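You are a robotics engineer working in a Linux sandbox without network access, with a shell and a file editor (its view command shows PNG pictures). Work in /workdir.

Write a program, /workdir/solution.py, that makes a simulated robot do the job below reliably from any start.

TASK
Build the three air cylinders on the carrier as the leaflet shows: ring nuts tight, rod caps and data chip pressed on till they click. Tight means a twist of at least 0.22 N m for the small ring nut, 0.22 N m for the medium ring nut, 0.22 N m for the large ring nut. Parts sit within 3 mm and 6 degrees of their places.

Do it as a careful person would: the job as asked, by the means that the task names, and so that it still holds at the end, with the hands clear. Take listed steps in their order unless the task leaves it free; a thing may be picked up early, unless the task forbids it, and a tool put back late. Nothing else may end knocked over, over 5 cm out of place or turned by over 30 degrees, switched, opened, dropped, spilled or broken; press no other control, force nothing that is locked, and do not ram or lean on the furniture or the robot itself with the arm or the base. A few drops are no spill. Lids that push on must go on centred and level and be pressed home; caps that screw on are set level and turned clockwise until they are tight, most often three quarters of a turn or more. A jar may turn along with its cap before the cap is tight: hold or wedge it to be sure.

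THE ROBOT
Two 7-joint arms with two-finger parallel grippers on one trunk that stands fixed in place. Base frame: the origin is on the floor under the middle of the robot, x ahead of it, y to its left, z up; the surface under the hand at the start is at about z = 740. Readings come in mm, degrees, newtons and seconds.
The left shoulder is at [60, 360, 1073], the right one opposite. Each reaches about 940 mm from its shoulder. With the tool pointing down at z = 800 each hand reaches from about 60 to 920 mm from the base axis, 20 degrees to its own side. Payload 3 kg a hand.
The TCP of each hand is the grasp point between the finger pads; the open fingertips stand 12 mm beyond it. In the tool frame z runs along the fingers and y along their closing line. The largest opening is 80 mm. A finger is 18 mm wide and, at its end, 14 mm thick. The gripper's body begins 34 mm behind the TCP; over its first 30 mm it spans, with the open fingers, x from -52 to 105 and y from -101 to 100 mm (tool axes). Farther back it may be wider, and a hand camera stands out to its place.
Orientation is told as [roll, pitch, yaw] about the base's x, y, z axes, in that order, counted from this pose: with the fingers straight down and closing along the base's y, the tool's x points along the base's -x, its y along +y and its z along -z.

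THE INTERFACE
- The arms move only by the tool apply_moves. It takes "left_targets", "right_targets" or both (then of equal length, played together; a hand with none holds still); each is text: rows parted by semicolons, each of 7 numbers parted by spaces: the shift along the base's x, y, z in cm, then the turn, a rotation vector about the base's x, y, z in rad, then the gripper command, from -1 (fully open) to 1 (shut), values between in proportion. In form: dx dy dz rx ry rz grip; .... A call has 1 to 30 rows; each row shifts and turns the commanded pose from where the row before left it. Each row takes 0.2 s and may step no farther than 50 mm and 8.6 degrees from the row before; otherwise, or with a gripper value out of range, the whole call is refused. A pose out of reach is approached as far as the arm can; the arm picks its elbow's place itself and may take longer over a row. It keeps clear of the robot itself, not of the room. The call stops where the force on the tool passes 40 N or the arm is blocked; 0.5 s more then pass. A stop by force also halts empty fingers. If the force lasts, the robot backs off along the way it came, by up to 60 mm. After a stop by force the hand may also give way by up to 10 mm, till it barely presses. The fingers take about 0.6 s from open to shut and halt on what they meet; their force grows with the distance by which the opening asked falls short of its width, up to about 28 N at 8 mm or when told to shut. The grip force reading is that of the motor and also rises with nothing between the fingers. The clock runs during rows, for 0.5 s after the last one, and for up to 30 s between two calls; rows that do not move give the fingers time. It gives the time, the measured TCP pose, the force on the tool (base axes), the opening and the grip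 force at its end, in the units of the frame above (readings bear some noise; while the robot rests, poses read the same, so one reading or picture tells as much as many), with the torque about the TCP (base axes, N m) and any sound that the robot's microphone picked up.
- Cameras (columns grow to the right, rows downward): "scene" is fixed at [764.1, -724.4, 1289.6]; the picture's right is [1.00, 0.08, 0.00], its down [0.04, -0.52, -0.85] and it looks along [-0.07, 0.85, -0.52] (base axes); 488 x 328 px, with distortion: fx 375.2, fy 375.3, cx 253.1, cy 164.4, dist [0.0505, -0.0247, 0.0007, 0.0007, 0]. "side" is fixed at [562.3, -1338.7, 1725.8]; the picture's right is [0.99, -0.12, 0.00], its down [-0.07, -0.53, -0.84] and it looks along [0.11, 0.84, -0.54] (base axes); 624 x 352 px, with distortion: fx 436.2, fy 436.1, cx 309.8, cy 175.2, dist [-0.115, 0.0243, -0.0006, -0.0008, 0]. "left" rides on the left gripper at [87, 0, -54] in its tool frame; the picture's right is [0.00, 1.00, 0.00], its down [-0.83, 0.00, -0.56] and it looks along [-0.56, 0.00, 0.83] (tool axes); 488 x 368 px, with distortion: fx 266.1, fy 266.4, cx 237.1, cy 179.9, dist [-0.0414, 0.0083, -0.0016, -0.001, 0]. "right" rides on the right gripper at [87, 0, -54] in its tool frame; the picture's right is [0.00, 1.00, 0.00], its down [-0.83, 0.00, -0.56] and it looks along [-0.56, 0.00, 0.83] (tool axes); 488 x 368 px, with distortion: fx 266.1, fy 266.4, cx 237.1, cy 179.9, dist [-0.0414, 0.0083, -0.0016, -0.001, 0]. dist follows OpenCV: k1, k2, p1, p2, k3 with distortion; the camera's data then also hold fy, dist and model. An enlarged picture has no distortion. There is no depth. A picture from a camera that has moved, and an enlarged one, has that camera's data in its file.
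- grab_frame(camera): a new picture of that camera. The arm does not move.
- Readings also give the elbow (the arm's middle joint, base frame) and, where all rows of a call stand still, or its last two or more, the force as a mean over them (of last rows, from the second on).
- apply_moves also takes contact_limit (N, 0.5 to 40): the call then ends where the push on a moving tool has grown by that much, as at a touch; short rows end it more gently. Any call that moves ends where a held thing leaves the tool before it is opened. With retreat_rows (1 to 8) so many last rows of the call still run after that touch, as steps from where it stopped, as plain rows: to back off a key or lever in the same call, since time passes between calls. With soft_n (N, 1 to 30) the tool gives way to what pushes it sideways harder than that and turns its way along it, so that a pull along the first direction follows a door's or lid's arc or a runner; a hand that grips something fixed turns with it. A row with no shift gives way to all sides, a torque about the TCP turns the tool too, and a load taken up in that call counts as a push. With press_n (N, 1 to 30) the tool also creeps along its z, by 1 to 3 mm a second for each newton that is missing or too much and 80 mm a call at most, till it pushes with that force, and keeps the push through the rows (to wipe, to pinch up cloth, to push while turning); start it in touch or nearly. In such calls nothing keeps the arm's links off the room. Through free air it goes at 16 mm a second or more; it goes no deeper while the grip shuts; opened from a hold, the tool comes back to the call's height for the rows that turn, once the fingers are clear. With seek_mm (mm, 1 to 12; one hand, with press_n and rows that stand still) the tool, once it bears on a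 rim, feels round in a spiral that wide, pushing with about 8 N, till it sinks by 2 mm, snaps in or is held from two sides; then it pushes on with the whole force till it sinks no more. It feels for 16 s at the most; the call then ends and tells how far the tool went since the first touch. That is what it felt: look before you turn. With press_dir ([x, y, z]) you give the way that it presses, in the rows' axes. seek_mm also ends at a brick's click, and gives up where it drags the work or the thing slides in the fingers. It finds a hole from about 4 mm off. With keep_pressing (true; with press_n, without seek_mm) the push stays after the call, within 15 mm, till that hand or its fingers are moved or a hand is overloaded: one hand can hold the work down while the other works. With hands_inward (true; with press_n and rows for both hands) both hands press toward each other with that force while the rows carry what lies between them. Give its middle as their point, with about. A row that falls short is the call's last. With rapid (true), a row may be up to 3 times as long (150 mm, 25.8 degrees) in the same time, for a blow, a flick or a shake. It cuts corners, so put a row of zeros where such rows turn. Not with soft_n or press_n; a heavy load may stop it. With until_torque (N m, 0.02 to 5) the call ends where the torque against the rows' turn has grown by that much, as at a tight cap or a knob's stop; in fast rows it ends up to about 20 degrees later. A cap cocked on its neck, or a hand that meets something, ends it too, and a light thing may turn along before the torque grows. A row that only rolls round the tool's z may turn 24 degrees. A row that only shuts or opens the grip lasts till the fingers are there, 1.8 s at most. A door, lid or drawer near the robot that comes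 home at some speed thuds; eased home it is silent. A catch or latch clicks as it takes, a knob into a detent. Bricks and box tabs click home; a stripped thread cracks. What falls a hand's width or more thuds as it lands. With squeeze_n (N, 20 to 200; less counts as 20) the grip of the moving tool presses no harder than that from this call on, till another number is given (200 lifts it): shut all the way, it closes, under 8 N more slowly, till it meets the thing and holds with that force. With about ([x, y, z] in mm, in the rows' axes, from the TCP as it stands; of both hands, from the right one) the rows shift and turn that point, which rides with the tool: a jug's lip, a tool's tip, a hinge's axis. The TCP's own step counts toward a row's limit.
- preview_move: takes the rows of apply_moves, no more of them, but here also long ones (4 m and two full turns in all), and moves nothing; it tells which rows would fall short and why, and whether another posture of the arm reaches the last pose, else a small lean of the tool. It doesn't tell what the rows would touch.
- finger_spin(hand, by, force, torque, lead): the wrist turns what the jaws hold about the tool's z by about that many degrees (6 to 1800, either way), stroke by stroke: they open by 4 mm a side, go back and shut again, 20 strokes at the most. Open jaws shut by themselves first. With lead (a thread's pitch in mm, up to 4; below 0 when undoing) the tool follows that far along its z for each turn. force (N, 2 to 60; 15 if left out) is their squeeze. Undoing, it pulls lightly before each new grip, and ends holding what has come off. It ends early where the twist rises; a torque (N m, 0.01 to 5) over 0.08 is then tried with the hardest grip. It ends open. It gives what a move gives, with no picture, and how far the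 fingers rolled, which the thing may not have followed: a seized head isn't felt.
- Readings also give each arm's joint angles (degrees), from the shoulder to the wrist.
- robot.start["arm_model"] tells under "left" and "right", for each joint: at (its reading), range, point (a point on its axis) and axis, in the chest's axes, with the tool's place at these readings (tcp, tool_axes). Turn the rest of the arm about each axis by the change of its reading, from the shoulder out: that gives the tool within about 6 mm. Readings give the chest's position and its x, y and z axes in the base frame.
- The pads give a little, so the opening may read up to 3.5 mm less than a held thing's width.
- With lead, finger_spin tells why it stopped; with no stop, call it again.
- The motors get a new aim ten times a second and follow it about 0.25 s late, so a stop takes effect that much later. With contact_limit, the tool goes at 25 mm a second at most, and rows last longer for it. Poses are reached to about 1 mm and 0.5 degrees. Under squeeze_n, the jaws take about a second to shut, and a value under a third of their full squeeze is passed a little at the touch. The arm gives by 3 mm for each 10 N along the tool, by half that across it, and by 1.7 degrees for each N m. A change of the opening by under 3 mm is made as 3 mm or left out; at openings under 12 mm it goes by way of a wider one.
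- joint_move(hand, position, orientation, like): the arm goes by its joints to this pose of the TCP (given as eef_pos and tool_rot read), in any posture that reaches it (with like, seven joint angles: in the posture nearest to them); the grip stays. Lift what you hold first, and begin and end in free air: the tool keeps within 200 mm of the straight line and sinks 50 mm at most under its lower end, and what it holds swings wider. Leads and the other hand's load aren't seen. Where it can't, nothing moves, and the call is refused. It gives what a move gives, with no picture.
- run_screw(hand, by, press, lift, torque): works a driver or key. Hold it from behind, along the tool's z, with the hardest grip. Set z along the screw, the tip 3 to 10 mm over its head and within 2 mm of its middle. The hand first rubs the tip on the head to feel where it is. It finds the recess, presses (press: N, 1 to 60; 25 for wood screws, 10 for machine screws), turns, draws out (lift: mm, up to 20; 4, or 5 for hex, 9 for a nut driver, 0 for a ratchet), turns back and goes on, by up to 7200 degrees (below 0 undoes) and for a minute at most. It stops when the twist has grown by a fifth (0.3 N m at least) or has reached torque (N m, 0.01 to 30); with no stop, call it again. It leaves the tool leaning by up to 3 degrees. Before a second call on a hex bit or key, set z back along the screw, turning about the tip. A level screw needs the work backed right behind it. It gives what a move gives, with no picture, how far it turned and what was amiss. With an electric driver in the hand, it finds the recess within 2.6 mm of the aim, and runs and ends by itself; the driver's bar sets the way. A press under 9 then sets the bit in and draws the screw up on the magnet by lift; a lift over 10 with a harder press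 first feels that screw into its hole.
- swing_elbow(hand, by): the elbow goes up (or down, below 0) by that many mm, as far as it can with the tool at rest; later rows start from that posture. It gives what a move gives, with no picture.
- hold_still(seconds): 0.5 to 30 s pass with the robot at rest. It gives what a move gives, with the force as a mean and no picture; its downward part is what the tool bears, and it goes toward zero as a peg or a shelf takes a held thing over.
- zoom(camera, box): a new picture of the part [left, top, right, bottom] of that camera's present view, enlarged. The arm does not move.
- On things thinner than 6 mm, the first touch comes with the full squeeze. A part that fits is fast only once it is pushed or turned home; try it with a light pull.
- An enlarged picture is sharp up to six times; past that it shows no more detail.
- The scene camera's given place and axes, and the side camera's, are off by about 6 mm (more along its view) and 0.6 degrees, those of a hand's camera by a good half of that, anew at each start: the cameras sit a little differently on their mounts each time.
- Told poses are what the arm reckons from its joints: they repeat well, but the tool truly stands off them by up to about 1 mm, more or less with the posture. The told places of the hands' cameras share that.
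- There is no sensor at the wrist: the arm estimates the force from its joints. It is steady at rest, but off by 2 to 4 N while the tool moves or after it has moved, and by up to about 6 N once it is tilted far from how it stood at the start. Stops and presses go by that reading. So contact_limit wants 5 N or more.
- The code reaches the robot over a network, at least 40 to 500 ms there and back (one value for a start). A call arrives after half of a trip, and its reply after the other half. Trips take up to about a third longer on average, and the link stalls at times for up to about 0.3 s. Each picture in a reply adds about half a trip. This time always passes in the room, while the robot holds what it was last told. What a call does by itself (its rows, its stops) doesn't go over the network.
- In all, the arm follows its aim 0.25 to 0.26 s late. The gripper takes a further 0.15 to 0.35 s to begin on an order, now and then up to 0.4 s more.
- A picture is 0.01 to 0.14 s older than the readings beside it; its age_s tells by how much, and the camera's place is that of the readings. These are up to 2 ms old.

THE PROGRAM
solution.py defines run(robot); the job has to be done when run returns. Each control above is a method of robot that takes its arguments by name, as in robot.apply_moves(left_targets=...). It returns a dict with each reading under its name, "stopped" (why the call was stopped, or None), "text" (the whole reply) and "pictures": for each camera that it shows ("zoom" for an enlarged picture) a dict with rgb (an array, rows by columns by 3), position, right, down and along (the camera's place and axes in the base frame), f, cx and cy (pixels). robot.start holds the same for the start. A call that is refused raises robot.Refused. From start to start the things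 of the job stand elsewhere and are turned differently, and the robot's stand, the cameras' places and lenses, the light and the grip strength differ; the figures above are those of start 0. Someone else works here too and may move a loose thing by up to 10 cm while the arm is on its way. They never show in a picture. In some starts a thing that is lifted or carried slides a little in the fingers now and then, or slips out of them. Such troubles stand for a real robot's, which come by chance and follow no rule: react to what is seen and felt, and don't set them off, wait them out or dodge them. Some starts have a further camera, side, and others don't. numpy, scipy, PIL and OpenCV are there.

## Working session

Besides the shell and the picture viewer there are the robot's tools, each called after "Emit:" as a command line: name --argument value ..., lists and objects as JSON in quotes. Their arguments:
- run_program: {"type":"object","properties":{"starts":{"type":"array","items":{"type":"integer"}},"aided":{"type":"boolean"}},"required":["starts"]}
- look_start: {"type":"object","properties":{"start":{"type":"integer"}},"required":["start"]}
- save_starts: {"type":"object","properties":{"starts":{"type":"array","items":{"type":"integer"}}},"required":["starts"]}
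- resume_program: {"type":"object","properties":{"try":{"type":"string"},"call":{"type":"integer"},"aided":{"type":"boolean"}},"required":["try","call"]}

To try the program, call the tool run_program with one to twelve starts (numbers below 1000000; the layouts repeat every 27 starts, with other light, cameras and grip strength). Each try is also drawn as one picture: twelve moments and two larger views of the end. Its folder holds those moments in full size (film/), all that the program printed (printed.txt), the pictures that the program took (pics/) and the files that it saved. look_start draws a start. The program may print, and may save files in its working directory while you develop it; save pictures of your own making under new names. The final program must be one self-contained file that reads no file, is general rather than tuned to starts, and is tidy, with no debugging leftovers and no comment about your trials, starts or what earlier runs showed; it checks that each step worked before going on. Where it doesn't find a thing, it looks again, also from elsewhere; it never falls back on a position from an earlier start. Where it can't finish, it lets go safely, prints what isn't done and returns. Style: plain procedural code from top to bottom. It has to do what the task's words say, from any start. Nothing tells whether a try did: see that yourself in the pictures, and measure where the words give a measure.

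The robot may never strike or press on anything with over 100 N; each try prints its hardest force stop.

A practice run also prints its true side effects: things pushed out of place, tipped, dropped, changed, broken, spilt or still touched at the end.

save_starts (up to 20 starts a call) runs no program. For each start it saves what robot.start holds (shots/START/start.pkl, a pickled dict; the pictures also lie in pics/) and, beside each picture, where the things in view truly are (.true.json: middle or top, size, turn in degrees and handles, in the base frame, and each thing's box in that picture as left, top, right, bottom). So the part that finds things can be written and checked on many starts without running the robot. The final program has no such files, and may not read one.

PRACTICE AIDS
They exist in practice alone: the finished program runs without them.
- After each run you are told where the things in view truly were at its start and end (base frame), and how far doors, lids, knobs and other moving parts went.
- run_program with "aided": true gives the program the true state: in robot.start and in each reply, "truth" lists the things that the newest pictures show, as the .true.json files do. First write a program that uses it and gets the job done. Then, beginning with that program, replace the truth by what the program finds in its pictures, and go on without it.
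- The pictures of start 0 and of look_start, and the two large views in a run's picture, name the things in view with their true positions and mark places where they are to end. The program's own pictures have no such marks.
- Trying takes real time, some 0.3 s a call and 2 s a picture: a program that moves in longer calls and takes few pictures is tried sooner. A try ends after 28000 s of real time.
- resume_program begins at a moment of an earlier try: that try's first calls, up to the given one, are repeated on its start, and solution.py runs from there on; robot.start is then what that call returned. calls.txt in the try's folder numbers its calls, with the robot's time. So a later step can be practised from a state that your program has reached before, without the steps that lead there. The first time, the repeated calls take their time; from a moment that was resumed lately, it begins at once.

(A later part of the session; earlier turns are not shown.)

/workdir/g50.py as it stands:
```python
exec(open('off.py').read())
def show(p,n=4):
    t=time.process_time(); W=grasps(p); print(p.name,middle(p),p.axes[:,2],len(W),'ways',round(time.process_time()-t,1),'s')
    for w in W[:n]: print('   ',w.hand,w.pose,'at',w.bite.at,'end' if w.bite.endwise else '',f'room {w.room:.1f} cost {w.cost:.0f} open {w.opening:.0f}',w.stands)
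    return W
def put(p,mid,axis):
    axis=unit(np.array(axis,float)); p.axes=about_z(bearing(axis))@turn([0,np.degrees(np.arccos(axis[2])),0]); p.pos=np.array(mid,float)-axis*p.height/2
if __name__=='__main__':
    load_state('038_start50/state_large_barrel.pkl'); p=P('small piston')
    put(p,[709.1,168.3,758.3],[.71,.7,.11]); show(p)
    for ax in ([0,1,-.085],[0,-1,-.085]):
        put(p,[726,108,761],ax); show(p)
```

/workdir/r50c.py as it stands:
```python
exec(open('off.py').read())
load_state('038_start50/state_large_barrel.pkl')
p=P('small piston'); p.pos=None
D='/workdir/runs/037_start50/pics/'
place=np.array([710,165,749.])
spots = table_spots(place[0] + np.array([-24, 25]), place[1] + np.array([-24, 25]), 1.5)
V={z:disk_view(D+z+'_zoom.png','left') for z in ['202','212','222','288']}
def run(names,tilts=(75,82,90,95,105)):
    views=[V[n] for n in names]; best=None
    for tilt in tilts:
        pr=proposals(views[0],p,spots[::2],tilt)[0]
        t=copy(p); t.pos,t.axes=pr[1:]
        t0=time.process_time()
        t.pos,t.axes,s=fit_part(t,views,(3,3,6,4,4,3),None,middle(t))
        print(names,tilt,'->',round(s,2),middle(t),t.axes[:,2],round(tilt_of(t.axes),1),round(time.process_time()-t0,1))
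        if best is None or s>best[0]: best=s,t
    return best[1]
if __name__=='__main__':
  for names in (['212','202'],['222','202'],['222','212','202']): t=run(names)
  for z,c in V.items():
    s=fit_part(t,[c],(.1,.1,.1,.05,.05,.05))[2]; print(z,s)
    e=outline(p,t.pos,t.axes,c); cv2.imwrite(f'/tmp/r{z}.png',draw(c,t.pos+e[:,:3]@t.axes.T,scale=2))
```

```bash
cd /workdir && cat src/60_build.py src/90_run.py; cat dev.py xd.py xh.py xr.py xr2.py
```

```text
# ---------------------------------------------------------------- fitting the parts

# Heights of a part's foot over the table: where it passes a rod's tip or a rim, and where it sits.
GATES = {"data chip": [18], "barrel": [20], "piston": [74], "spring": [118], "guide bush": [118, 74],
         "ring nut": [118, 77], "rod cap": [118]}
SEAT = {"data chip": 12, "barrel": 12, "piston": 22, "spring": 34, "guide bush": 68, "ring nut": 65, "rod cap": 109}
# How low the fingers take each part, and by how much it may stop short of that.
DEPTH = {"data chip": (11, 5.5), "barrel": (11.2, 2.8), "piston": (21.2, 2.8), "spring": (56, 2.5),
         "guide bush": (67.2, 2.8), "ring nut": (67.6, 4.5), "rod cap": (108, 5.5)}
THREAD_START, THREAD_PITCH, OVER_RODS = 69.6, 1.5, 86.7
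# The twist (N m) that a nut is turned to, and the least that is accepted at each further go.
FIRM_TWIST, ENOUGH_TWIST = .38, (.3, .3, .3, .27, .27, .24, .24)


def part_of(kind, size):
    return next(part for part in world.parts if (part.kind, part.size) == (kind, size))


def place_of(part, height):
    """A point at that height on the axis along which the part goes in."""
    if part.kind in ("data chip", "barrel"):
        return on_carrier(SOCKET if part.kind == "data chip" else POCKETS[part.size], height)
    base = part_of("barrel" if part.kind in ("piston", "ring nut") else "piston", part.size)
    return np.array([*base.pos[:2], world.table + height])


def fitting_pose(part, height):
    """The left hand's pose that has the part on its axis, with its foot at that height."""
    yaw = bearing(world.carrier.axes[:, 0])
    if part.foot:
        yaw = wrap(yaw - bearing((TOOL_DOWN @ part.grip[1])[:, 0]) + 10, 90) - 10
    return pose_for(part.grip, place_of(part, height), yaw)


def foot_of(part):
    """Where the held part's foot is, counted from the table under its place."""
    return carried(pose_of("left"), part.grip)[0] - place_of(part, 0)


def line_up(part):
    """Brings the held part over its place."""
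    first = GATES[part.kind][0]
    travel("left", fitting_pose(part, first + 12))
    if not check_grip("left", part) or abs(fitting_pose(part, first)[4]) > 5:
        raise Stuck(f"the {part.name} sits askew in the fingers")
    move("left", fitting_pose(part, first + 5), step=4)


def centre(part, gate, nudge):
    """Takes out what the arm has strayed from the part's axis, just above that height."""
    for height in (gate + 3.5, gate + 2.5):
        error = np.array([*nudge, height]) - foot_of(part)
        if np.linalg.norm(error[:2]) > .55:
            move("left", aim_of("left") + np.array([*(error * [.8, .8, 1]), 0, 0]), contact_limit=9)


def lower(part, height):
    """Lowers the held part's foot to that height. Gives by how much it has stopped short."""
    start, way = aim_of("left"), foot_of(part)[2] - height
    poses = leg(start, raised(start, -min(way, 10.0)), 2.5)
    if way > 10:
        poses += leg(poses[-1], raised(start, -way), 5)
    send("left", poses + poses[-1:], contact_limit=9)
    return foot_of(part)[2] - height


def insert(part):
    """Lowers the held part into its place; where it sticks, lifts it, looks and aims anew."""
    gates, (depth, slack), nudge = GATES[part.kind], DEPTH[part.kind], np.zeros(2)
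    for attempt in range(4):
        line_up(part)
        for gate, goal in zip(gates, [g + 5 for g in gates[1:]] + [depth]):
            centre(part, gate, nudge)
            if lower(part, goal) > slack:
                break
        if attempt > 1 and foot_of(part)[2] > depth + slack and part.kind != "ring nut":
            send("left", [aim_of("left")] * 4, press_n=9, seek_mm=4)
            lower(part, depth)
        if foot_of(part)[2] < depth + slack:
            return
        nudge = -.7 * unit(foot_of(part)[:2] - nudge) if attempt else nudge
        move("left", raised(aim_of("left"), gates[0] + 12 - foot_of(part)[2]), step=8)
    raise Stuck(f"the {part.name} does not go in")


def settle(part, height):
    part.pos, part.axes, part.fitted = place_of(part, height), world.carrier.axes, True


def height_of(part):
    """Looks at a part on its axis. Gives its foot's height, or None if it is not seen there."""
    pos, axes, support = fit_part(part, [close_up("left", part, 6)], (.5, .5, 2, .01, .01, .01))
    return pos[2] - world.table if support > .45 else None


def over_place(part, height):
    """The left hand's upright pose on the part's axis, with the TCP at that height."""
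    return np.array([*place_of(part, height), bearing(world.carrier.axes[:, 0]), 0])


def clicked():
    return any("snap" in sound or "click" in sound for sound in world.heard)


def press(*forces):
    """Presses down, harder each time, until it clicks; then eases off."""
    for force in forces:
        send("left", [aim_of("left")] * 8, press_n=force)
        if clicked():
            break
    send("left", [raised(aim_of("left"), .25 * force)] * 2)


def press_home(part):
    """Presses a part on till it clicks: in the fingers, and failing that with the shut fingertips on its top."""
    if world.held["left"] is not None:
        if not clicked():
            press(15, 22)
        let_go("left", part, 22)
    if not clicked():
        top = SEAT[part.kind] + part.height + 12.2
        check_fitted(part, 4.5)
        travel("left", over_place(part, top + 10))
        set_fingers("left", 0)
        move("left", over_place(part, top), step=2.5, contact_limit=8)
        press(22, 30, 30)
        move("left", over_place(part, top + 15), step=8)
        set_fingers("left", part.span + 10)
    if not clicked():
        raise Trouble(f"the {part.name} does not click on")


def straddle(part, height):
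    """Sets the open fingers round the nut at that height, coming round the way that tightens it."""
    pose = over_place(part, max(height + part.hold, OVER_RODS))
    world.held["left"] = None
    set_fingers("left", part.span + 10)
    move("left", raised(aim_of("left"), 5), pose + [0, 0, 5, 12, 0])
    move("left", pose, step=3, contact_limit=8)


def spin(by, **options):
    """Turns the nut with light fingers while the hand sinks along. Gives whether the nut resisted."""
    lead = np.clip((pose_of("left")[2] - world.table - OVER_RODS) / 3, .5, THREAD_PITCH) * np.sign(by)
    take_reply("left", world.robot.finger_spin(hand="left", by=by, force=15, lead=float(lead), **options), True)
    world.held["left"], world.opening["left"] = None, opening_of("left")
    world.yaw["left"] = bearing(world.aim["left"][0] - SHOULDER["left"]) + reading("left", "joint angles")[6]
    return "twist" in (world.reply["stopped"] or "")


def wrench(part):
    """Turns the nut on in small steps with the full grip. Gives the greatest twist that it bore."""
    idle = peak = reading("left", "moment")[2]
    set_fingers("left", 0)
    for _ in range(26):
        send("left", [aim_of("left") - [0, 0, 0, 1.5, 0]])
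        peak = max(peak, reading("left", "moment")[2])
        if peak > idle + FIRM_TWIST:
            break
    set_fingers("left", part.span + 10)
    return peak - max(idle, reading("left", "moment")[2])


def tighten(part):
    """Runs the nut down to its seat and turns it until it bears well over the twist that is asked for."""
    seat, height = SEAT[part.kind], THREAD_START
    for enough in ENOUGH_TWIST:
        if world.held["left"] is None or abs(pose_of("left")[4]) > 1.5 or pose_of("left")[2] < world.table + 88:
            straddle(part, height)
        resisted = spin(min(round(360 * max(height - seat, .5) / THREAD_PITCH) + 150, 1500))
        settle(part, seat + 1)
        height = height_of(part)
        if height is None:
            raise Lost(part, "is not on its thread")
        if height < seat + 2.5:
            straddle(part, seat)
            if wrench(part) > enough:
                return let_go("left", part, 22)
        elif resisted:
            spin(-360, torque=.5)
    raise Trouble(f"the {part.name} does not get tight")


def check_fitted(part, within=2.5):
    """Looks whether a released part sits in its place, if need be from other sides."""
    seat, first = SEAT[part.kind], aim_of("left")
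    for swing in (0, 40, -40):
        if swing:
            travel("left", np.array([*first[:2], world.table + 150, swing, 0]))
        settle(part, seat)
        height = height_of(part)
        if height is not None and abs(height - seat) < within:
            spot_part("left", part, .8)
            return
    raise Lost(part, "does not sit in its place")


def check_dropped(part):
    """Looks that a released spring has left the fingers and sunk into its barrel."""
    for height in (DEPTH[part.kind][0], foot_of(part)[2]):
        settle(part, height)
        if height_of(part) is not None:
            raise Lost(part, "has not sunk into its barrel")
    settle(part, SEAT[part.kind])


def fit_in(part):
    """Takes a part from the table and fits it."""
    fetch(part)
    world.heard = []
    try:
        insert(part)
    except Lost:
        if apart(part.pos, place_of(part, 0)) > 3 or part.pos[2] > world.table + GATES[part.kind][0]:
            raise
        set_fingers("left", part.span + 10)
    if part.kind == "ring nut":
        tighten(part)
    elif part.kind in ("data chip", "rod cap"):
        press_home(part)
    else:
        let_go("left", part, 40 if part.kind == "spring" else 22)
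    if part.kind == "spring":
        check_dropped(part)
    else:
        check_fitted(part)


# ---------------------------------------------------------------- the whole job

def begin(robot):
    world.robot, world.reply = robot, robot.start
    world.lens = {hand: robot.start["pictures"][hand] for hand in SIDE}
    world.mount = {hand: told_mount(world.lens[hand], hand) for hand in SIDE}
    world.opening = {hand: 80.0 for hand in SIDE}
    world.aim = {hand: tool_of(hand) for hand in SIDE}
    world.yaw = {hand: 0.0 for hand in SIDE}
    world.held = {hand: None for hand in SIDE}
    world.heard = []
    world.table, world.front, world.carrier, world.leaflet = 740.0, 500.0, None, None
    world.parts = [make_part("data chip", 0)] + [make_part(kind, size) for kind in STEPS for size in range(3)]


def build(part):
    """Fits one part; takes it afresh if it sticks, and finds it again if it gets lost on the way."""
    for _ in range(6):
        try:
            if world.held["left"] is not None:
                set_down("left", part)
            return fit_in(part)
        except Stuck as stuck:
            print(f"{stuck}; taking it afresh")
        except Lost as lost:
            print(f"{lost}; looking for it")
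            find_again(lost.part)
    raise Trouble(f"the {part.name} could not be fitted")


def withdraw():
    """Puts down whatever is held and takes both hands away from the work."""
    for hand in SIDE:
        try:
            if world.held[hand] is not None:
                set_down(hand, world.held[hand])
            if world.carrier is not None:
                park(hand)
        except (Trouble, world.robot.Refused) as trouble:
            print(f"the {hand} hand could not withdraw: {trouble}")


def run(robot):
    begin(robot)
    done = 0
    try:
        survey()
        for part in world.parts:
            build(part)
            done += 1
    except (Trouble, robot.Refused) as trouble:
        print(f"stopped: {trouble}")
    withdraw()
    if done < len(world.parts):
        print("not done: " + ", ".join(part.name for part in world.parts[done:]))
    else:
        print("the three cylinders are built")
# ---- development only
import pickle, time, os, sys
np.set_printoptions(precision=2,suppress=True,linewidth=200)
DEV=SimpleNamespace(n=0,calls=0,fits=[],truth={},was=set())
def P(name): return next(p for p in world.parts if p.name==name)
def st(h='left'):
    r=world.reply
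    extra=' | '.join(l for l in r['text'].split('\n') if not l.startswith(('left_','right_','chest','time_s')) and 'joints allow' not in l)
    extra=extra.replace('the force on the tool changed by as much as was asked; the commanded pose now lies on the row\'s line, as far along as the tool got','touch')
    return f"[{DEV.calls}] t={r['time_s']} {pose_of(h)} F={r[h+'_wrist_force']} M={r[h+'_moment']} j={[round(v) for v in r[h+'_joint angles']]} w={r[h+'_grip_width']} gf={r[h+'_finger_force']} {extra}"
class Counter:
    def __init__(s,r): s._r=r; s.start=r.start; s.Refused=r.Refused
    def __getattr__(s,n):
        f=getattr(s._r,n)
        def g(**k):
            r=f(**k); DEV.calls+=1
            for t in r.get('truth',[]) if isinstance(r,dict) else []:
                c=np.array(t['centre'],float); old=DEV.truth.get(t['name']); DEV.truth[t['name']]=c
                held=any(p is not None and p.name==t['name'] for p in world.held.values())
                if old is not None and np.linalg.norm(c-old)>3 and not held and t['name'] not in DEV.was: print(f'!! [{DEV.calls}] moved',t['name'],old,'->',c,{k:v for k,v in t.items() if k not in('name','centre','box')})
                (DEV.was.add if held else DEV.was.discard)(t['name'])
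            DEV.was|={p.name for p in world.held.values() if p is not None}
            if r.get('stopped') or 'heard' in r['text']: print(f'!  [{DEV.calls}]',str(r.get('stopped'))[:110],[l for l in r['text'].splitlines() if l.startswith('heard')])
            return r
        return g
def overlay(view,part,pos,axes):
    im=np.ascontiguousarray(view.rgb[:,:,::-1])
    e=outline(part,pos,axes,view)
    for u,v in project(view,pos+e[:,:3]@axes.T): cv2.circle(im,(int(u*16),int(v*16)),12,(0,255,0),-1,cv2.LINE_AA,4)
    return im
_fit_part=fit_part
def fit_part(part,views,spread,frame=None,pivot=None):
    pos,axes,sup=_fit_part(part,views,spread,frame,pivot)
    if part.kind not in('carrier','leaflet') and getattr(DEV,'verbose',True):
        DEV.n+=1
        os.makedirs('fits',exist_ok=True)
        im=overlay(views[0],part,pos,axes); cv2.putText(im,f'{DEV.n} {part.name} {sup:.2f}',(4,28),0,.6,(0,255,255),2)
        cv2.imwrite(f'fits/{DEV.n:03d}.jpg',im)
        print(f'   fit {DEV.n} {part.name}{" (held)" if frame is not None else ""} sup={sup:.2f} pos={pos} d={pos-part.pos} tilt={np.degrees(axes[:2,2])} yaw={bearing(axes[:,0]):.1f}')
        if sup<.72 or (part.kind=="piston" and not upright(part)): pickle.dump((part,[vars(v) for v in views],spread,frame,pivot,world.parts,(pos,axes,sup)),open(f'fits/{DEV.n:03d}.pkl','wb'))
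    return pos,axes,sup
def save(tag):
    d={k:v for k,v in vars(world).items() if k not in('robot','reply')}
    pickle.dump((d,DEV.calls,DEV.n),open(f'state_{tag}.pkl','wb')); print(f'== state {tag} at call {DEV.calls}')
def restore(robot,path):
    d,DEV.calls,DEV.n=pickle.load(open('/workdir/runs/'+path,'rb'))
    vars(world).update(d); world.robot=Counter(robot); world.reply=robot.start
    for i,p in enumerate(world.parts):
        q=make_part(p.kind,p.size); q.span=q.width
        for a in ('pos','axes','fitted','grip','span','bite'):
            if hasattr(p,a): setattr(q,a,getattr(p,a))
        world.parts[i]=q
        for h in SIDE:
            if world.held[h] is p: world.held[h]=q
    if not hasattr(world,'yaw'): world.yaw={h:SIDE[h]*reading(h,'joint angles')[6] for h in SIDE}
    world.carrier.name='carrier'; world.leaflet.name='leaflet'
def rel(part): return foot_of(part)
def tr(word):
    for t in world.robot.grab_frame(camera='left').get('truth',[]):
        if word in t['name']: print('   T',t['name'],t['centre'],t['yaw'],t['tilt'],{k:v for k,v in t.items() if k not in('name','centre','yaw','tilt','size','foot_top_z')})
# ---- logging wrappers (development only)
def _wrap(name,after):
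    f=globals()[name]
    def g(*a,**k):
        r=f(*a,**k); after(r,*a,**k); return r
    globals()[name]=g
def _surveyed(r):
    DEV.verbose=True
    print('survey',world.reply['time_s'],round(time.process_time()),world.carrier.pos,world.leaflet.pos,round(bearing(world.leaflet.axes[:,0])))
    for t in world.robot.start.get('truth',[]):
        d=P(t['name']).pos[:2]-t['centre'][:2]
        if np.linalg.norm(d)>3: print('  off',t['name'],d)
    save('survey')
_wrap('survey',_surveyed)
_wrap('line_up',lambda r,part:print('LINED',part.name,rel(part),part.grip[0],st()))
_wrap('lower',lambda r,part,h:print('LOW',round(r,1),rel(part),st()))
_wrap('press',lambda r,*f:print('PRESSED',f,st()))
_wrap('centre',lambda r,part,g,n:print('CENTRED',g,n,rel(part)))
_wrap('look_round',lambda r,p:print('!! LOOKED ROUND',p))
_wrap('spin',lambda r,*a,**k:print('SPIN',a,st()))
_wrap('wrench',lambda r,*a,**k:print('WRENCH',round(r,2),st()))
_wrap('pick',lambda r,part,*a:print('PICKED',r.hand,part.name,f'room {r.room:.0f} at {r.bite.at} {r.bite.offset} {r.bite.endwise} {r.pose[3:]}',part.grip[0],part.grip[1][:,2],st(r.hand)) if r else print('REPLAN',part.name,part.axes[:,2]))
_wrap('set_down',lambda r,hand,part,*a:print('SET',hand,part.name,part.pos))
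_wrap('let_go',lambda r,hand,part,*a:print('LETGO',hand,'tilt',round(np.degrees(np.arccos(min(1,part.axes[2,2])))),'wound',round(winding(hand,pose_of(hand))),'bend',round(forearm_slope(hand,pose_of(hand))-pose_of(hand)[4]*np.cos(np.radians(winding(hand,pose_of(hand))))),st(hand)))
_wrap('build',lambda r,part:save(part.name.replace(' ','_')))
_find_again=find_again
def find_again(part):
    print('!!! LOST',part.name,part.pos,st(),st('right')); save(f'lost{DEV.calls}')
    for t in world.robot.grab_frame(camera='scene').get('truth',[]):
        if t['name']==part.name or t.get('tilt'): print('   T',t)
    _find_again(part); print('!!! FOUND',part.name,middle(part),part.axes[:,2])
_run=run
def job(robot): _run(Counter(robot))
def run(robot):
    DEV.verbose=False
    out=sys.stdout; sys.stdout=open('log.txt','w',buffering=1)
    try: job(robot)
    except Exception:
        import traceback; traceback.print_exc(file=sys.stdout); print('stopped: CRASH',repr(sys.exc_info()[1]))
    finally:
        sys.stdout=out
        L=open('log.txt').read().splitlines()
        for l in [l for l in L if l.startswith(('!! [','!!! L','stopped','not done','the '))][-5:]: print(l[:170])
        print('cpu',round(time.process_time()))
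_identify=identify
def identify(view,part,place,toppled):
    was=DEV.verbose; DEV.verbose=False
    r=_identify(view,part,place,toppled); DEV.verbose=was
    if was: print(f'   ident [{DEV.calls}] {part.name} at {place.round()} -> {r[3].name} {r[0]:.2f} {r[1]+r[2][:,2]*r[3].height/2} tilt {tilt_of(r[2]):.0f}')
    return r
_free_spot=free_spot
def free_spot(hand,part,tilt,keep):
    r=_free_spot(hand,part,tilt,keep); print('SPOT',hand,part.name,tilt,r,'left',round(tilt_left(part,part.grip))); return r
# ---- practice harness: lets parts fall on the way to exercise the recovery
H=SimpleNamespace(rng=None,done=set(),dead=set(),share=.6,seed=1,only=None)
_send=send
def send(hand,poses,**k):
    part=world.held[hand]
    if part is not None and not k and sys._getframe(1).f_code.co_name=='travel' and part.name not in H.done:
        H.done.add(part.name)
        if H.rng.random()<H.share:
            n=int(H.rng.integers(0,max(1,min(18,len(poses)-6))))
            some=(leg(aim_of(hand),poses[0],45,8)+poses[1:])[:n+4]
            rows=rows_for(hand,some)[f'{hand}_targets'].split('; ')
            rows=[r if i<n else ' '.join(r.split()[:6]+[f'{1-min(80,part.span+14)/40:.4f}']) for i,r in enumerate(rows)]
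            reply=world.robot.apply_moves(**{f'{hand}_targets':'; '.join(rows)})
            world.aim[hand],world.yaw[hand]=(some[-1][:3],tool_axes(some[-1])),some[-1][3]
            take_reply(hand,reply)
            world.held[hand],world.opening[hand]=None,min(80.,part.span+10)
            part.pos,part.axes=carried(pose_of(hand),part.grip)
            print('DROP',part.name,'row',n,'of',len(poses),part.pos)
            raise Lost(part,'was let fall')
    return _send(hand,poses,**k)
_build=build
def build(part):
    if part.kind!='data chip' and part.size in H.dead: return
    try: _build(part)
    except Trouble as t:
        print('stopped: FAIL',part.name,t); save(f'fail{DEV.calls}')
        if part.kind!='data chip': H.dead.add(part.size)
        for h in SIDE:
            if world.held[h] is not None: world.held[h]=None; set_fingers(h,80)
        T={t['name']:t for t in world.robot.grab_frame(camera='scene').get('truth',[])}
        for p in missing():
            p.pos=np.array([*T[p.name]['centre'][:2],world.table]) if p.name in T else np.array([300.,900,740]); p.axes=np.eye(3)
            if p.kind!='data chip': H.dead.add(p.size)
def job(robot):
    H.rng=np.random.default_rng([H.seed,int(robot.start['pictures']['left']['rgb'].sum())])
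    _run(Counter(robot))
def run(robot):
    DEV.verbose=False
    out=sys.stdout; sys.stdout=open('log.txt','w',buffering=1)
    try: job(robot)
    except Exception:
        import traceback; traceback.print_exc(file=sys.stdout); print('stopped: CRASH',repr(sys.exc_info()[1]))
    finally:
        sys.stdout=out
        L=open('log.txt').read().splitlines()
        print('drops',sum(l.startswith('DROP') for l in L),'cpu',round(time.process_time()))
        for l in [l for l in L if l.startswith('stopped')][-4:]: print(l[:120])
# ---- resume from a saved state that matches the robot's time
import glob
def job(robot):
    S=os.getcwd().split('_start')[1]; now=robot.start['time_s']; cands=[]
    for f in glob.glob(f'/workdir/runs/*_start{S}/state_*.pkl'):
        d=os.path.dirname(f)
        if d==os.getcwd() or not os.path.exists(d+'/calls.txt'): continue
        try: calls=pickle.load(open(f,'rb'))[1]
        except Exception: continue
        for l in open(d+'/calls.txt'):
            w=l.replace(':',' ').split()
            if w and w[0]==str(calls):
                t=[float(x) for x in re.findall(r'([\d.]+) ?s\b',l)]
                if t: cands.append((abs(t[0]-now),'lost' not in f,f))
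    cands.sort(); print(now,cands[:3]); f=cands[0][2]
    restore(robot,f[len('/workdir/runs/'):]); DEV.verbose=True
    todo=[p for p in world.parts if not p.fitted]
    if 'lost' in f:
        name=next(l for l in open(os.path.dirname(f)+'/log.txt') if l.startswith('!!! LOST') and f'[{DEV.calls}]' in l)[9:].split(' [')[0]
        for p in world.parts:
            if p.pos is None or p.pos[0]<400: p.pos=np.array([300.,900,740]); p.fitted=True
        todo=[P(name)]
        try: find_again(P(name))
        except Trouble as t: print('stopped:',t); return
    try:
        for p in todo[:XR_COUNT]: build(p)
    except Trouble as t: print('stopped:',t)
    withdraw()
import re
XR_COUNT=1
def put(p,mid,axis):
    axis=unit(np.array(axis,float)); p.axes=about_z(bearing(axis))@turn([0,np.degrees(np.arccos(axis[2])),0]); p.pos=np.array(mid,float)-axis*p.height/2
def job(robot):
    restore(robot,'038_start50/state_large_barrel.pkl'); DEV.verbose=True
    world.aim={h:tool_of(h) for h in SIDE}; world.yaw={h:0. for h in SIDE}; world.opening['left']=40.
    p=P('small piston'); put(p,[709.1,168.3,758.3],[.71,.7,.11])
    try: build(p)
    except Trouble as t: print('stopped:',t)
    withdraw()
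```

```bash
cd /workdir && ls runs | tail -80 | tr '\n' ' '; echo; for d in runs/03[0-9]_*; do if [ -f $d/log.txt ]; then n=$(grep -c '^DROP' $d/log.txt); l=$(grep -c '^!!! LOST' $d/log.txt); echo "$d drops $n lost $l: $(grep '^stopped' $d/log.txt | cut -c1-110 | tr '\n' ';')"; fi; done; cat runs/039_start50/log.txt | cut -c1-260 | head -40
```

```text
019_start6 020_start15 020_start16 020_start17 020_start18 020_start19 020_start20 020_start21 020_start22 020_start23 020_start24 020_start25 020_start26 021_start7 022_start7 023_start14 024_start11 025_start0 025_start1 025_start2 025_start3 025_start4 025_start8 026_start8 027_start0 027_start1 027_start2 027_start3 028_start15 028_start16 028_start17 028_start18 028_start19 028_start2 028_start20 028_start21 028_start22 028_start23 028_start3 028_start4 029_start19 030_start19 031_start15 031_start18 031_start20 031_start23 031_start24 031_start25 031_start26 031_start3 032_start15 033_start20 034_start26 035_start18 036_start29 036_start30 036_start31 036_start32 036_start33 036_start34 036_start35 036_start36 036_start37 036_start38 036_start39 036_start40 037_start41 037_start42 037_start43 037_start44 037_start45 037_start46 037_start47 037_start48 037_start49 037_start50 037_start51 037_start52 038_start50 039_start50 
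runs/030_start19 drops 0 lost 0: 
runs/031_start15 drops 4 lost 5: stopped: FAIL small barrel the small barrel is nowhere to be seen;stopped: FAIL large barrel the large barrel is nowhere to be seen;stopped: FAIL medium rod cap the large barrel is nowhere to be seen;
runs/031_start18 drops 5 lost 6: stopped: FAIL small piston the small piston is nowhere to be seen;stopped: FAIL medium piston the small piston is nowhere to be seen;
runs/031_start20 drops 5 lost 5: stopped: FAIL medium barrel the medium barrel is nowhere to be seen;stopped: FAIL large barrel the medium barrel is nowhere to be seen;stopped: FAIL small piston the medium barrel is nowhere to be seen;
runs/031_start23 drops 8 lost 11: stopped: FAIL medium barrel neither hand can get at the medium barrel;
runs/031_start24 drops 9 lost 14: stopped: FAIL small rod cap the small rod cap could not be fitted;
runs/031_start25 drops 7 lost 13: 
runs/031_start26 drops 2 lost 2: stopped: FAIL small barrel there is no room to set the small barrel down;stopped: FAIL medium barrel the medium barrel is nowhere to be seen;stopped: FAIL large barrel no free way for the left hand;
runs/031_start3 drops 10 lost 15: stopped: FAIL medium ring nut neither hand can get at the medium ring nut;
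runs/032_start15 drops 0 lost 1: 
runs/033_start20 drops 0 lost 1: 
runs/034_start26 drops 0 lost 2: 
runs/035_start18 drops 0 lost 1: stopped: neither hand can get at the small piston;
runs/036_start29 drops 0 lost 0: 
runs/036_start30 drops 0 lost 3: 
runs/036_start31 drops 0 lost 0: 
runs/036_start32 drops 0 lost 1: 
runs/036_start33 drops 0 lost 0: 
runs/036_start34 drops 0 lost 0: 
runs/036_start35 drops 0 lost 3: 
runs/036_start36 drops 0 lost 0: 
runs/036_start37 drops 0 lost 0: 
runs/036_start38 drops 0 lost 1: 
runs/036_start39 drops 0 lost 5: 
runs/036_start40 drops 0 lost 2: 
runs/038_start50 drops 0 lost 4: 
runs/039_start50 drops 0 lost 2: 
   fit 41 small piston (held) sup=0.67 pos=[680.31 130.63 745.44] d=[ 5.18 -4.17 -7.6 ] tilt=[39.13 41.14] yaw=41.2
!  [143] stopped in row 1 (left hand): the force on the tool passed its limit at 40 N (the readings are from after the  []
   fit 42 small piston (held) sup=0.28 pos=[679.84 131.39 746.74] d=[-1.45  0.42  0.5 ] tilt=[36.41 44.24] yaw=-61.7
   fit 43 small piston sup=0.27 pos=[679.82 131.37 746.64] d=[-0.02 -0.02 -0.09] tilt=[36.41 44.24] yaw=-61.7
   fit 44 small piston (held) sup=0.41 pos=[680.35 130.5  759.74] d=[ 0.81 -0.56  1.83] tilt=[35.3  45.13] yaw=-44.7
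   fit 45 small piston (held) sup=0.45 pos=[682.96 128.69 764.59] d=[ 3.42 -2.37  6.69] tilt=[35.3  45.13] yaw=-38.9
PICKED left small piston room 10 at 6 [-15.2   0.    3. ] True [-37.91   0.  ] [-15.52  -5.99   7.43] [-0.  1.  0.] [146] t=285.5 [671.8 144.8 767.1 -38.    0.2] F=[1.7, -2.3, -1.5] M=[0.31, 0.11, 0.06] j=[11, 44, 9, 102, -10, 34, -12] w=11.6 gf=40.9 stops so 
SPOT left small piston 94.88930265456084 (array([599.18, 135.  , 739.93]), np.float64(-42.6509464340442)) left 90
   fit 46 small piston (held) sup=0.44 pos=[568.47  98.45 769.13] d=[ 1.88 -1.77  2.92] tilt=[39.02 41.96] yaw=-38.8
   fit 47 small piston (held) sup=0.61 pos=[568.99  97.92 770.76] d=[ 2.4  -2.31  4.55] tilt=[38.99 41.98] yaw=-41.6
LETGO left tilt 90 wound -17 bend 25 [152] t=297.0 [557.1 117.  784.3 -42.9   0.1] F=[0.7, -1.7, -1.8] M=[0.36, 0.0, 0.11] j=[14, 31, 11, 125, -12, 25, -8] w=21.6 gf=0.1 stops so far: 1, the hardest at 40 N
!!! LOST small piston [566.7  100.02 751.55] [152] t=297.0 [557.1 117.  784.3 -42.9   0.1] F=[0.7, -1.7, -1.8] M=[0.36, 0.0, 0.11] j=[14, 31, 11, 125, -12, 25, -8] w=21.6 gf=0.1 stops so far: 1, the hardest at 40 N [152] t=297.0 [ 470.3 -499.  1019.8    0.    
== state lost152 at call 152
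   T {'name': 'small piston', 'centre': [601.0, 134.0, 749.0], 'size': [24.0, 24.0, 96.0], 'yaw': -35.0, 'tilt': 95, 'foot_top_z': [728.0, 770.0]}
   ident [158] small piston at [600. 132. 749.] -> small piston 0.84 [601.27 133.82 748.92] tilt 95
!! LOOKED ROUND [566.7  100.02 751.55]
!!! FOUND small piston [601.27 133.82 748.92] [ 0.69  0.72 -0.09]
SET left small piston [568.11  99.35 753.01]
   fit 48 small piston sup=0.59 pos=[567.37  99.19 753.01] d=[-0.74 -0.17  0.  ] tilt=[40.79 39.94] yaw=-135.6
   fit 49 small piston sup=0.59 pos=[567.41  99.24 753.05] d=[0.04 0.05 0.03] tilt=[40.79 39.94] yaw=-135.6
   fit 50 small piston sup=0.80 pos=[568.61  98.73 753.01] d=[ 0.24  0.54 -0.  ] tilt=[39.9  40.83] yaw=-135.9
   fit 51 small piston (held) sup=0.77 pos=[569.02  98.58 767.97] d=[-0.39 -0.35 -0.15] tilt=[39.89 40.82] yaw=-135.8
PICKED left small piston room 15 at 60 [0 0 2] False [-133.89   12.  ] [-58.94  -0.24  14.51] [ 0.99  0.   -0.12] [166] t=332.4 [ 611.4   142.    769.9  -134.08   12.  ] F=[2.2, -0.8, -1.3] M=[0.16, 0.17, 0.03] j=[-8, 42, 27, 112, -13, 36, -109] w=8.8 gf=41.3 
SPOT left small piston 0 (array([569.18, 105.  , 739.93]), np.float64(-126.6021292760578)) left 11
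   fit 52 small piston (held) sup=0.86 pos=[563.76  98.74 756.15] d=[-0.08 -0.03  0.29] tilt=[6.92 8.43] yaw=53.6
LETGO left tilt 11 wound -100 bend 9 [172] t=344.5 [ 567.    101.6   830.8  -126.64  -72.1 ] F=[1.8, -1.3, -1.2] M=[0.0, 0.02, 0.44] j=[49, 40, -4, 111, -72, 77, -30] w=19.8 gf=0.0 stops so far: 1, the hardest at 40 N
!!! LOST small piston [564.15  98.35 741.64] [172] t=344.5 [ 567.    101.6   830.8  -126.64  -72.1 ] F=[1.8, -1.3, -1.2] M=[0.0, 0.02, 0.44] j=[49, 40, -4, 111, -72, 77, -30] w=19.8 gf=0.0 stops so far: 1, the hardest at 40 N [172] t=344.5 [ 470.4 -499.  1019.
== state lost172 at call 172
   T {'name': 'small piston', 'centre': [564.0, 98.0, 788.0], 'size': [24.0, 24.0, 96.0], 'yaw': -92.0, 'tilt': 0, 'foot_top_z': [740.0, 836.0]}
   ident [179] small piston at [565.  98. 788.] -> small piston 0.94 [564.16  98.16 787.93] tilt 0
!! LOOKED ROUND [564.15  98.35 741.64]
!!! FOUND small piston [564.16  98.16 787.93] [-0.  0.  1.]
SET left small piston [564.16  98.16 739.93]
   fit 53 small piston sup=0.94 pos=[563.82  98.33 739.93] d=[-0.34  0.17 -0.  ] tilt=[-0.  0.] yaw=178.8
   fit 54 small piston sup=0.90 pos=[564.02  98.22 739.93] d=[ 0.14 -0.25  0.  ] tilt=[-0.  0.] yaw=178.8
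   fit 55 small piston (held) sup=0.93 pos=[563.76  98.88 754.14] d=[-0.16 -0.03  0.11] tilt=[0.11 0.16] yaw=178.8
PICKED left small piston room 29 at 88.0 [0 0 0] False [-24.95   0.  ] [-0.34  0.05 88.26] [ 0. -0. -1.] [187] t=376.6 [563.7  99.2 842.4 -24.9  -0.1] F=[2.0, -1.3, -2.0] M=[0.09, 0.18, 0.05] j=[29, 24, -2, 124, 2, 33, 1] w=9.2 gf=40.9 stops so far: 1, the har
   fit 56 small piston (held) sup=0.90 pos=[765.87 242.26 825.4 ] d=[ 0.12 -0.04 -0.14] tilt=[-0.    0.15] yaw=-156.2
LINED small piston [-0.07  0.55 78.47] [-0.47  0.01 88.4 ] [190] t=383.7 [765.5 242.2 906.8   0.1  -0. ] F=[0.7, -0.4, -1.0] M=[0.18, -0.13, 0.19] j=[16, 40, -9, 85, 7, 56, 6] w=9.2 gf=41.6 stops so far: 1, the hardest at 40 N
CENTRED 74 [0. 0.] [-0.17 -0.35 77.37]
```

```bash
cd /workdir && cat off.py sub.py r50d.py; cat drops.py; nproc
```

```text
import sys,pickle,json,glob,time,os
exec(''.join(open(f).read() for f in sorted(glob.glob('/workdir/src/*.py'))))
np.set_printoptions(precision=2,suppress=True,linewidth=200)
def fresh(p):
    q=make_part(p.kind,p.size)
    for a in ('pos','axes','fitted','grip','span','bite'):
        if hasattr(p,a): setattr(q,a,getattr(p,a))
    return q
def load_state(path):
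    d,_,_=pickle.load(open('/workdir/runs/'+path,'rb')); vars(world).update(d)
    old=world.parts; world.parts=[fresh(p) for p in old]
    world.held={h:next((q for p,q in zip(old,world.parts) if p is world.held[h]),None) for h in SIDE}
    world.carrier.name='carrier'; world.leaflet.name='leaflet'
def P(name): return next(p for p in world.parts if p.name==name)
def disk_view(path,hand,opening=80.):
    j=json.load(open(path[:-4]+'.json')); j['rgb']=cv2.imread(path)[:,:,::-1].copy()
    u,_,vt=np.linalg.svd(np.array([j['right'],j['down'],j['along']],float)); A=u@vt; e=np.array(j['position'],float)
    L=world.lens[hand]; u,_,vt=np.linalg.svd(np.array([L['right'],L['down'],L['along']],float)); A0=u@vt
    v=SimpleNamespace(rgb=j['rgb'],hand=hand,f=np.array([j['f'],j.get('fy',j['f'])]),dist=j.get('dist'),centre=np.array([j['cx'],j['cy']])-.5,opening=opening)
    v.tool=A.T@A0@TOOL_DOWN; v.tcp=e-v.tool@np.array([87.,0,-54])
    v.eye,v.axes=mounted(v,world.mount[hand]); return v
def pics(run): return sorted(glob.glob(f'/workdir/runs/{run}/pics/*.png'),key=lambda f:int(os.path.basename(f).split('_')[0]))
def draw(view,pts,col=(0,255,0),im=None,scale=1):
    if im is None: im=cv2.resize(np.ascontiguousarray(view.rgb[:,:,::-1]),None,fx=scale,fy=scale,interpolation=cv2.INTER_CUBIC)
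    for u,v in (project(view,pts)+.5)*scale-.5: cv2.circle(im,(int(u*16),int(v*16)),12,col,-1,cv2.LINE_AA,4)
    return im
def sub(path,*pairs):
    s=open(path).read()
    for a,b in pairs:
        assert s.count(a)==1,(a,s.count(a))
        s=s.replace(a,b)
    open(path,'w').write(s)
exec(open('r50c.py').read().split('def run')[0])
def polish(t,views,s):
    for end in (.06,1,.06,1):
        pos,axes,s2=fit_part(t,views,(.3,.3,.3,6,6,.01),t.axes,t.pos+end*t.height*t.axes[:,2])
        if s2>s: t.pos,t.axes,s=pos,axes,s2
    return s
for names in (['202'],['212'],['222'],['288'],['212','202'],['222','202'],['222','212','202']):
    views=[V[n] for n in names]; out=[]
    t0=time.process_time()
    for tilt in (60,75,90,95,105,125):
        pr=proposals(views[0],p,spots[::2],tilt)[0]
        t=copy(p); t.pos,t.axes=pr[1:]
        s0=polish(t,views,0)
        pos,axes,s1=fit_part(t,views,(2,2,4,3,3,.01),None,middle(t))
        if s1>s0: t.pos,t.axes=pos,axes
        s=polish(t,views,max(s0,s1))
        out.append(f'{tilt}:{s0:.2f},{s1:.2f},{s:.2f} e{np.linalg.norm(middle(t)-[709.1,168.3,758.3]):.1f} t{tilt_of(t.axes):.0f}')
    print(names,' | '.join(out),round(time.process_time()-t0,1))
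import sys,glob,re
for d in sys.argv[1:]:
  for f in sorted(glob.glob(f'runs/{d}*/log.txt')):
    print('==',f.split('/')[1])
    L=open(f).read().splitlines()
    for l in L:
        if l.startswith('DROP'): print('  '+re.sub(r'\.\d+','',l))
        elif l.startswith('!!! LOST'): print('    lost',l[9:].split('[')[0],re.search(r'\] \[(\d+)\]',l)[1])
        elif l.startswith('   T {'):
            t=eval(l[5:]); print('      T',t['name'],t['centre'],'tilt',t['tilt'])
        elif l.startswith('!!! FOUND'): print('      '+re.sub(r'(\d\d)\.\d+',r'\1',l[4:]))
        elif l.startswith(('stopped','Traceback')) or 'afresh' in l: print('   ***',l[:120])
2
```

```bash
cd /workdir && cat r50c.py; cat g51.py; cat mont.py
```

```text
exec(open('off.py').read())
load_state('038_start50/state_large_barrel.pkl')
p=P('small piston'); p.pos=None
D='/workdir/runs/037_start50/pics/'
place=np.array([710,165,749.])
spots = table_spots(place[0] + np.array([-24, 25]), place[1] + np.array([-24, 25]), 1.5)
V={z:disk_view(D+z+'_zoom.png','left') for z in ['202','212','222','288']}
def run(names,tilts=(75,82,90,95,105)):
    views=[V[n] for n in names]; best=None
    for tilt in tilts:
        pr=proposals(views[0],p,spots[::2],tilt)[0]
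        t=copy(p); t.pos,t.axes=pr[1:]
        t0=time.process_time()
        t.pos,t.axes,s=fit_part(t,views,(3,3,6,4,4,3),None,middle(t))
        print(names,tilt,'->',round(s,2),middle(t),t.axes[:,2],round(tilt_of(t.axes),1),round(time.process_time()-t0,1))
        if best is None or s>best[0]: best=s,t
    return best[1]
if __name__=='__main__':
  for names in (['212','202'],['222','202'],['222','212','202']): t=run(names)
  for z,c in V.items():
    s=fit_part(t,[c],(.1,.1,.1,.05,.05,.05))[2]; print(z,s)
    e=outline(p,t.pos,t.axes,c); cv2.imwrite(f'/tmp/r{z}.png',draw(c,t.pos+e[:,:3]@t.axes.T,scale=2))
exec(open('g50.py').read().split("if __name__")[0])
load_state('038_start50/state_large_barrel.pkl'); p=P('small piston')
rng=np.random.default_rng(1)
def ground(pts):
    h=np.zeros(len(pts))
    for z in (11.9,18.4,20.3):
        q=pts.copy(); q[:,2]=world.table+z; h[carrier_gap(q)<=0]=z+.1
    return h
def rest(p,xy,heading):
    d=about_z(heading)[:,0]; n=about_z(heading)[:,1]; s=np.arange(0,96.1,2); r=np.where(s<=12,p.solid[0][0],p.solid[1][0]); u=np.linspace(-1,1,15)
    pts=np.array([*xy,0])+(s[:,None,None]-48)*d+(r[:,None]*u)[:,:,None]*n
    h=(ground(pts.reshape(-1,3)).reshape(len(s),-1)+r[:,None]*np.sqrt(1-u*u)).max(1)
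    best=min((((h-b*s).max()+b*32),b) for b in np.arange(-.4,.4,.004)); b=best[1]; z=(h-b*s).max()+b*48
    put(p,[*xy,world.table+z],d+b*UP)
    pts=part_points(p,p.pos,p.axes); return clearance_parts(pts,p)
def clearance_parts(pts,p):
    c=obstacles(p); return np.maximum(np.hypot(pts[:,0,None]-c[:,0],pts[:,1,None]-c[:,1])-c[:,2],pts[:,2,None]-c[:,3]).min()
if __name__=='__main__':
  n=0
  while n<40:
    xy=rng.uniform([640,20],[740,290]); hd=rng.uniform(0,360)
    if rest(p,xy,hd)<0: continue
    n+=1; W=grasps(p); w=W[0] if W else None
    print(xy.round(),round(hd),'z',round(middle(p)[2]-world.table),'tilt',round(tilt_of(p.axes)),(w.hand,w.bite.at,w.bite.endwise,round(w.room,1),w.pose[3:].round(),w.stands) if w else 'NONE')
import sys, cv2, numpy as np
def mont(files, out, cols=3, scale=1.0, labels=None):
    ims=[cv2.imread(f) if isinstance(f,str) else f for f in files]
    ims=[cv2.resize(i,None,fx=scale,fy=scale,interpolation=cv2.INTER_AREA if scale<1 else cv2.INTER_CUBIC) for i in ims]
    h=max(i.shape[0] for i in ims); w=max(i.shape[1] for i in ims)
    rows=(len(ims)+cols-1)//cols
    M=np.zeros((rows*h,cols*w,3),np.uint8)
    for k,i in enumerate(ims):
        r,c=divmod(k,cols); M[r*h:r*h+i.shape[0],c*w:c*w+i.shape[1]]=i
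        t=labels[k] if labels else (files[k][-28:] if isinstance(files[k],str) else str(k))
        cv2.putText(M,t,(c*w+3,r*h+12),cv2.FONT_HERSHEY_SIMPLEX,0.4,(0,255,255),1)
    cv2.imwrite(out,M)
if __name__=='__main__':
    mont(sys.argv[4:],sys.argv[1],int(sys.argv[2]),float(sys.argv[3]))
```

```bash
cd /workdir && cat g50.py | head -20; D=runs/037_start50/pics; python3 mont.py /tmp/m.png 2 1.3 $D/202_zoom.png $D/212_zoom.png $D/222_zoom.png $D/288_zoom.png
```

```text
exec(open('off.py').read())
def show(p,n=4):
    t=time.process_time(); W=grasps(p); print(p.name,middle(p),p.axes[:,2],len(W),'ways',round(time.process_time()-t,1),'s')
    for w in W[:n]: print('   ',w.hand,w.pose,'at',w.bite.at,'end' if w.bite.endwise else '',f'room {w.room:.1f} cost {w.cost:.0f} open {w.opening:.0f}',w.stands)
    return W
def put(p,mid,axis):
    axis=unit(np.array(axis,float)); p.axes=about_z(bearing(axis))@turn([0,np.degrees(np.arccos(axis[2])),0]); p.pos=np.array(mid,float)-axis*p.height/2
if __name__=='__main__':
    load_state('038_start50/state_large_barrel.pkl'); p=P('small piston')
    put(p,[709.1,168.3,758.3],[.71,.7,.11]); show(p)
    for ax in ([0,1,-.085],[0,-1,-.085]):
        put(p,[726,108,761],ax); show(p)
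```

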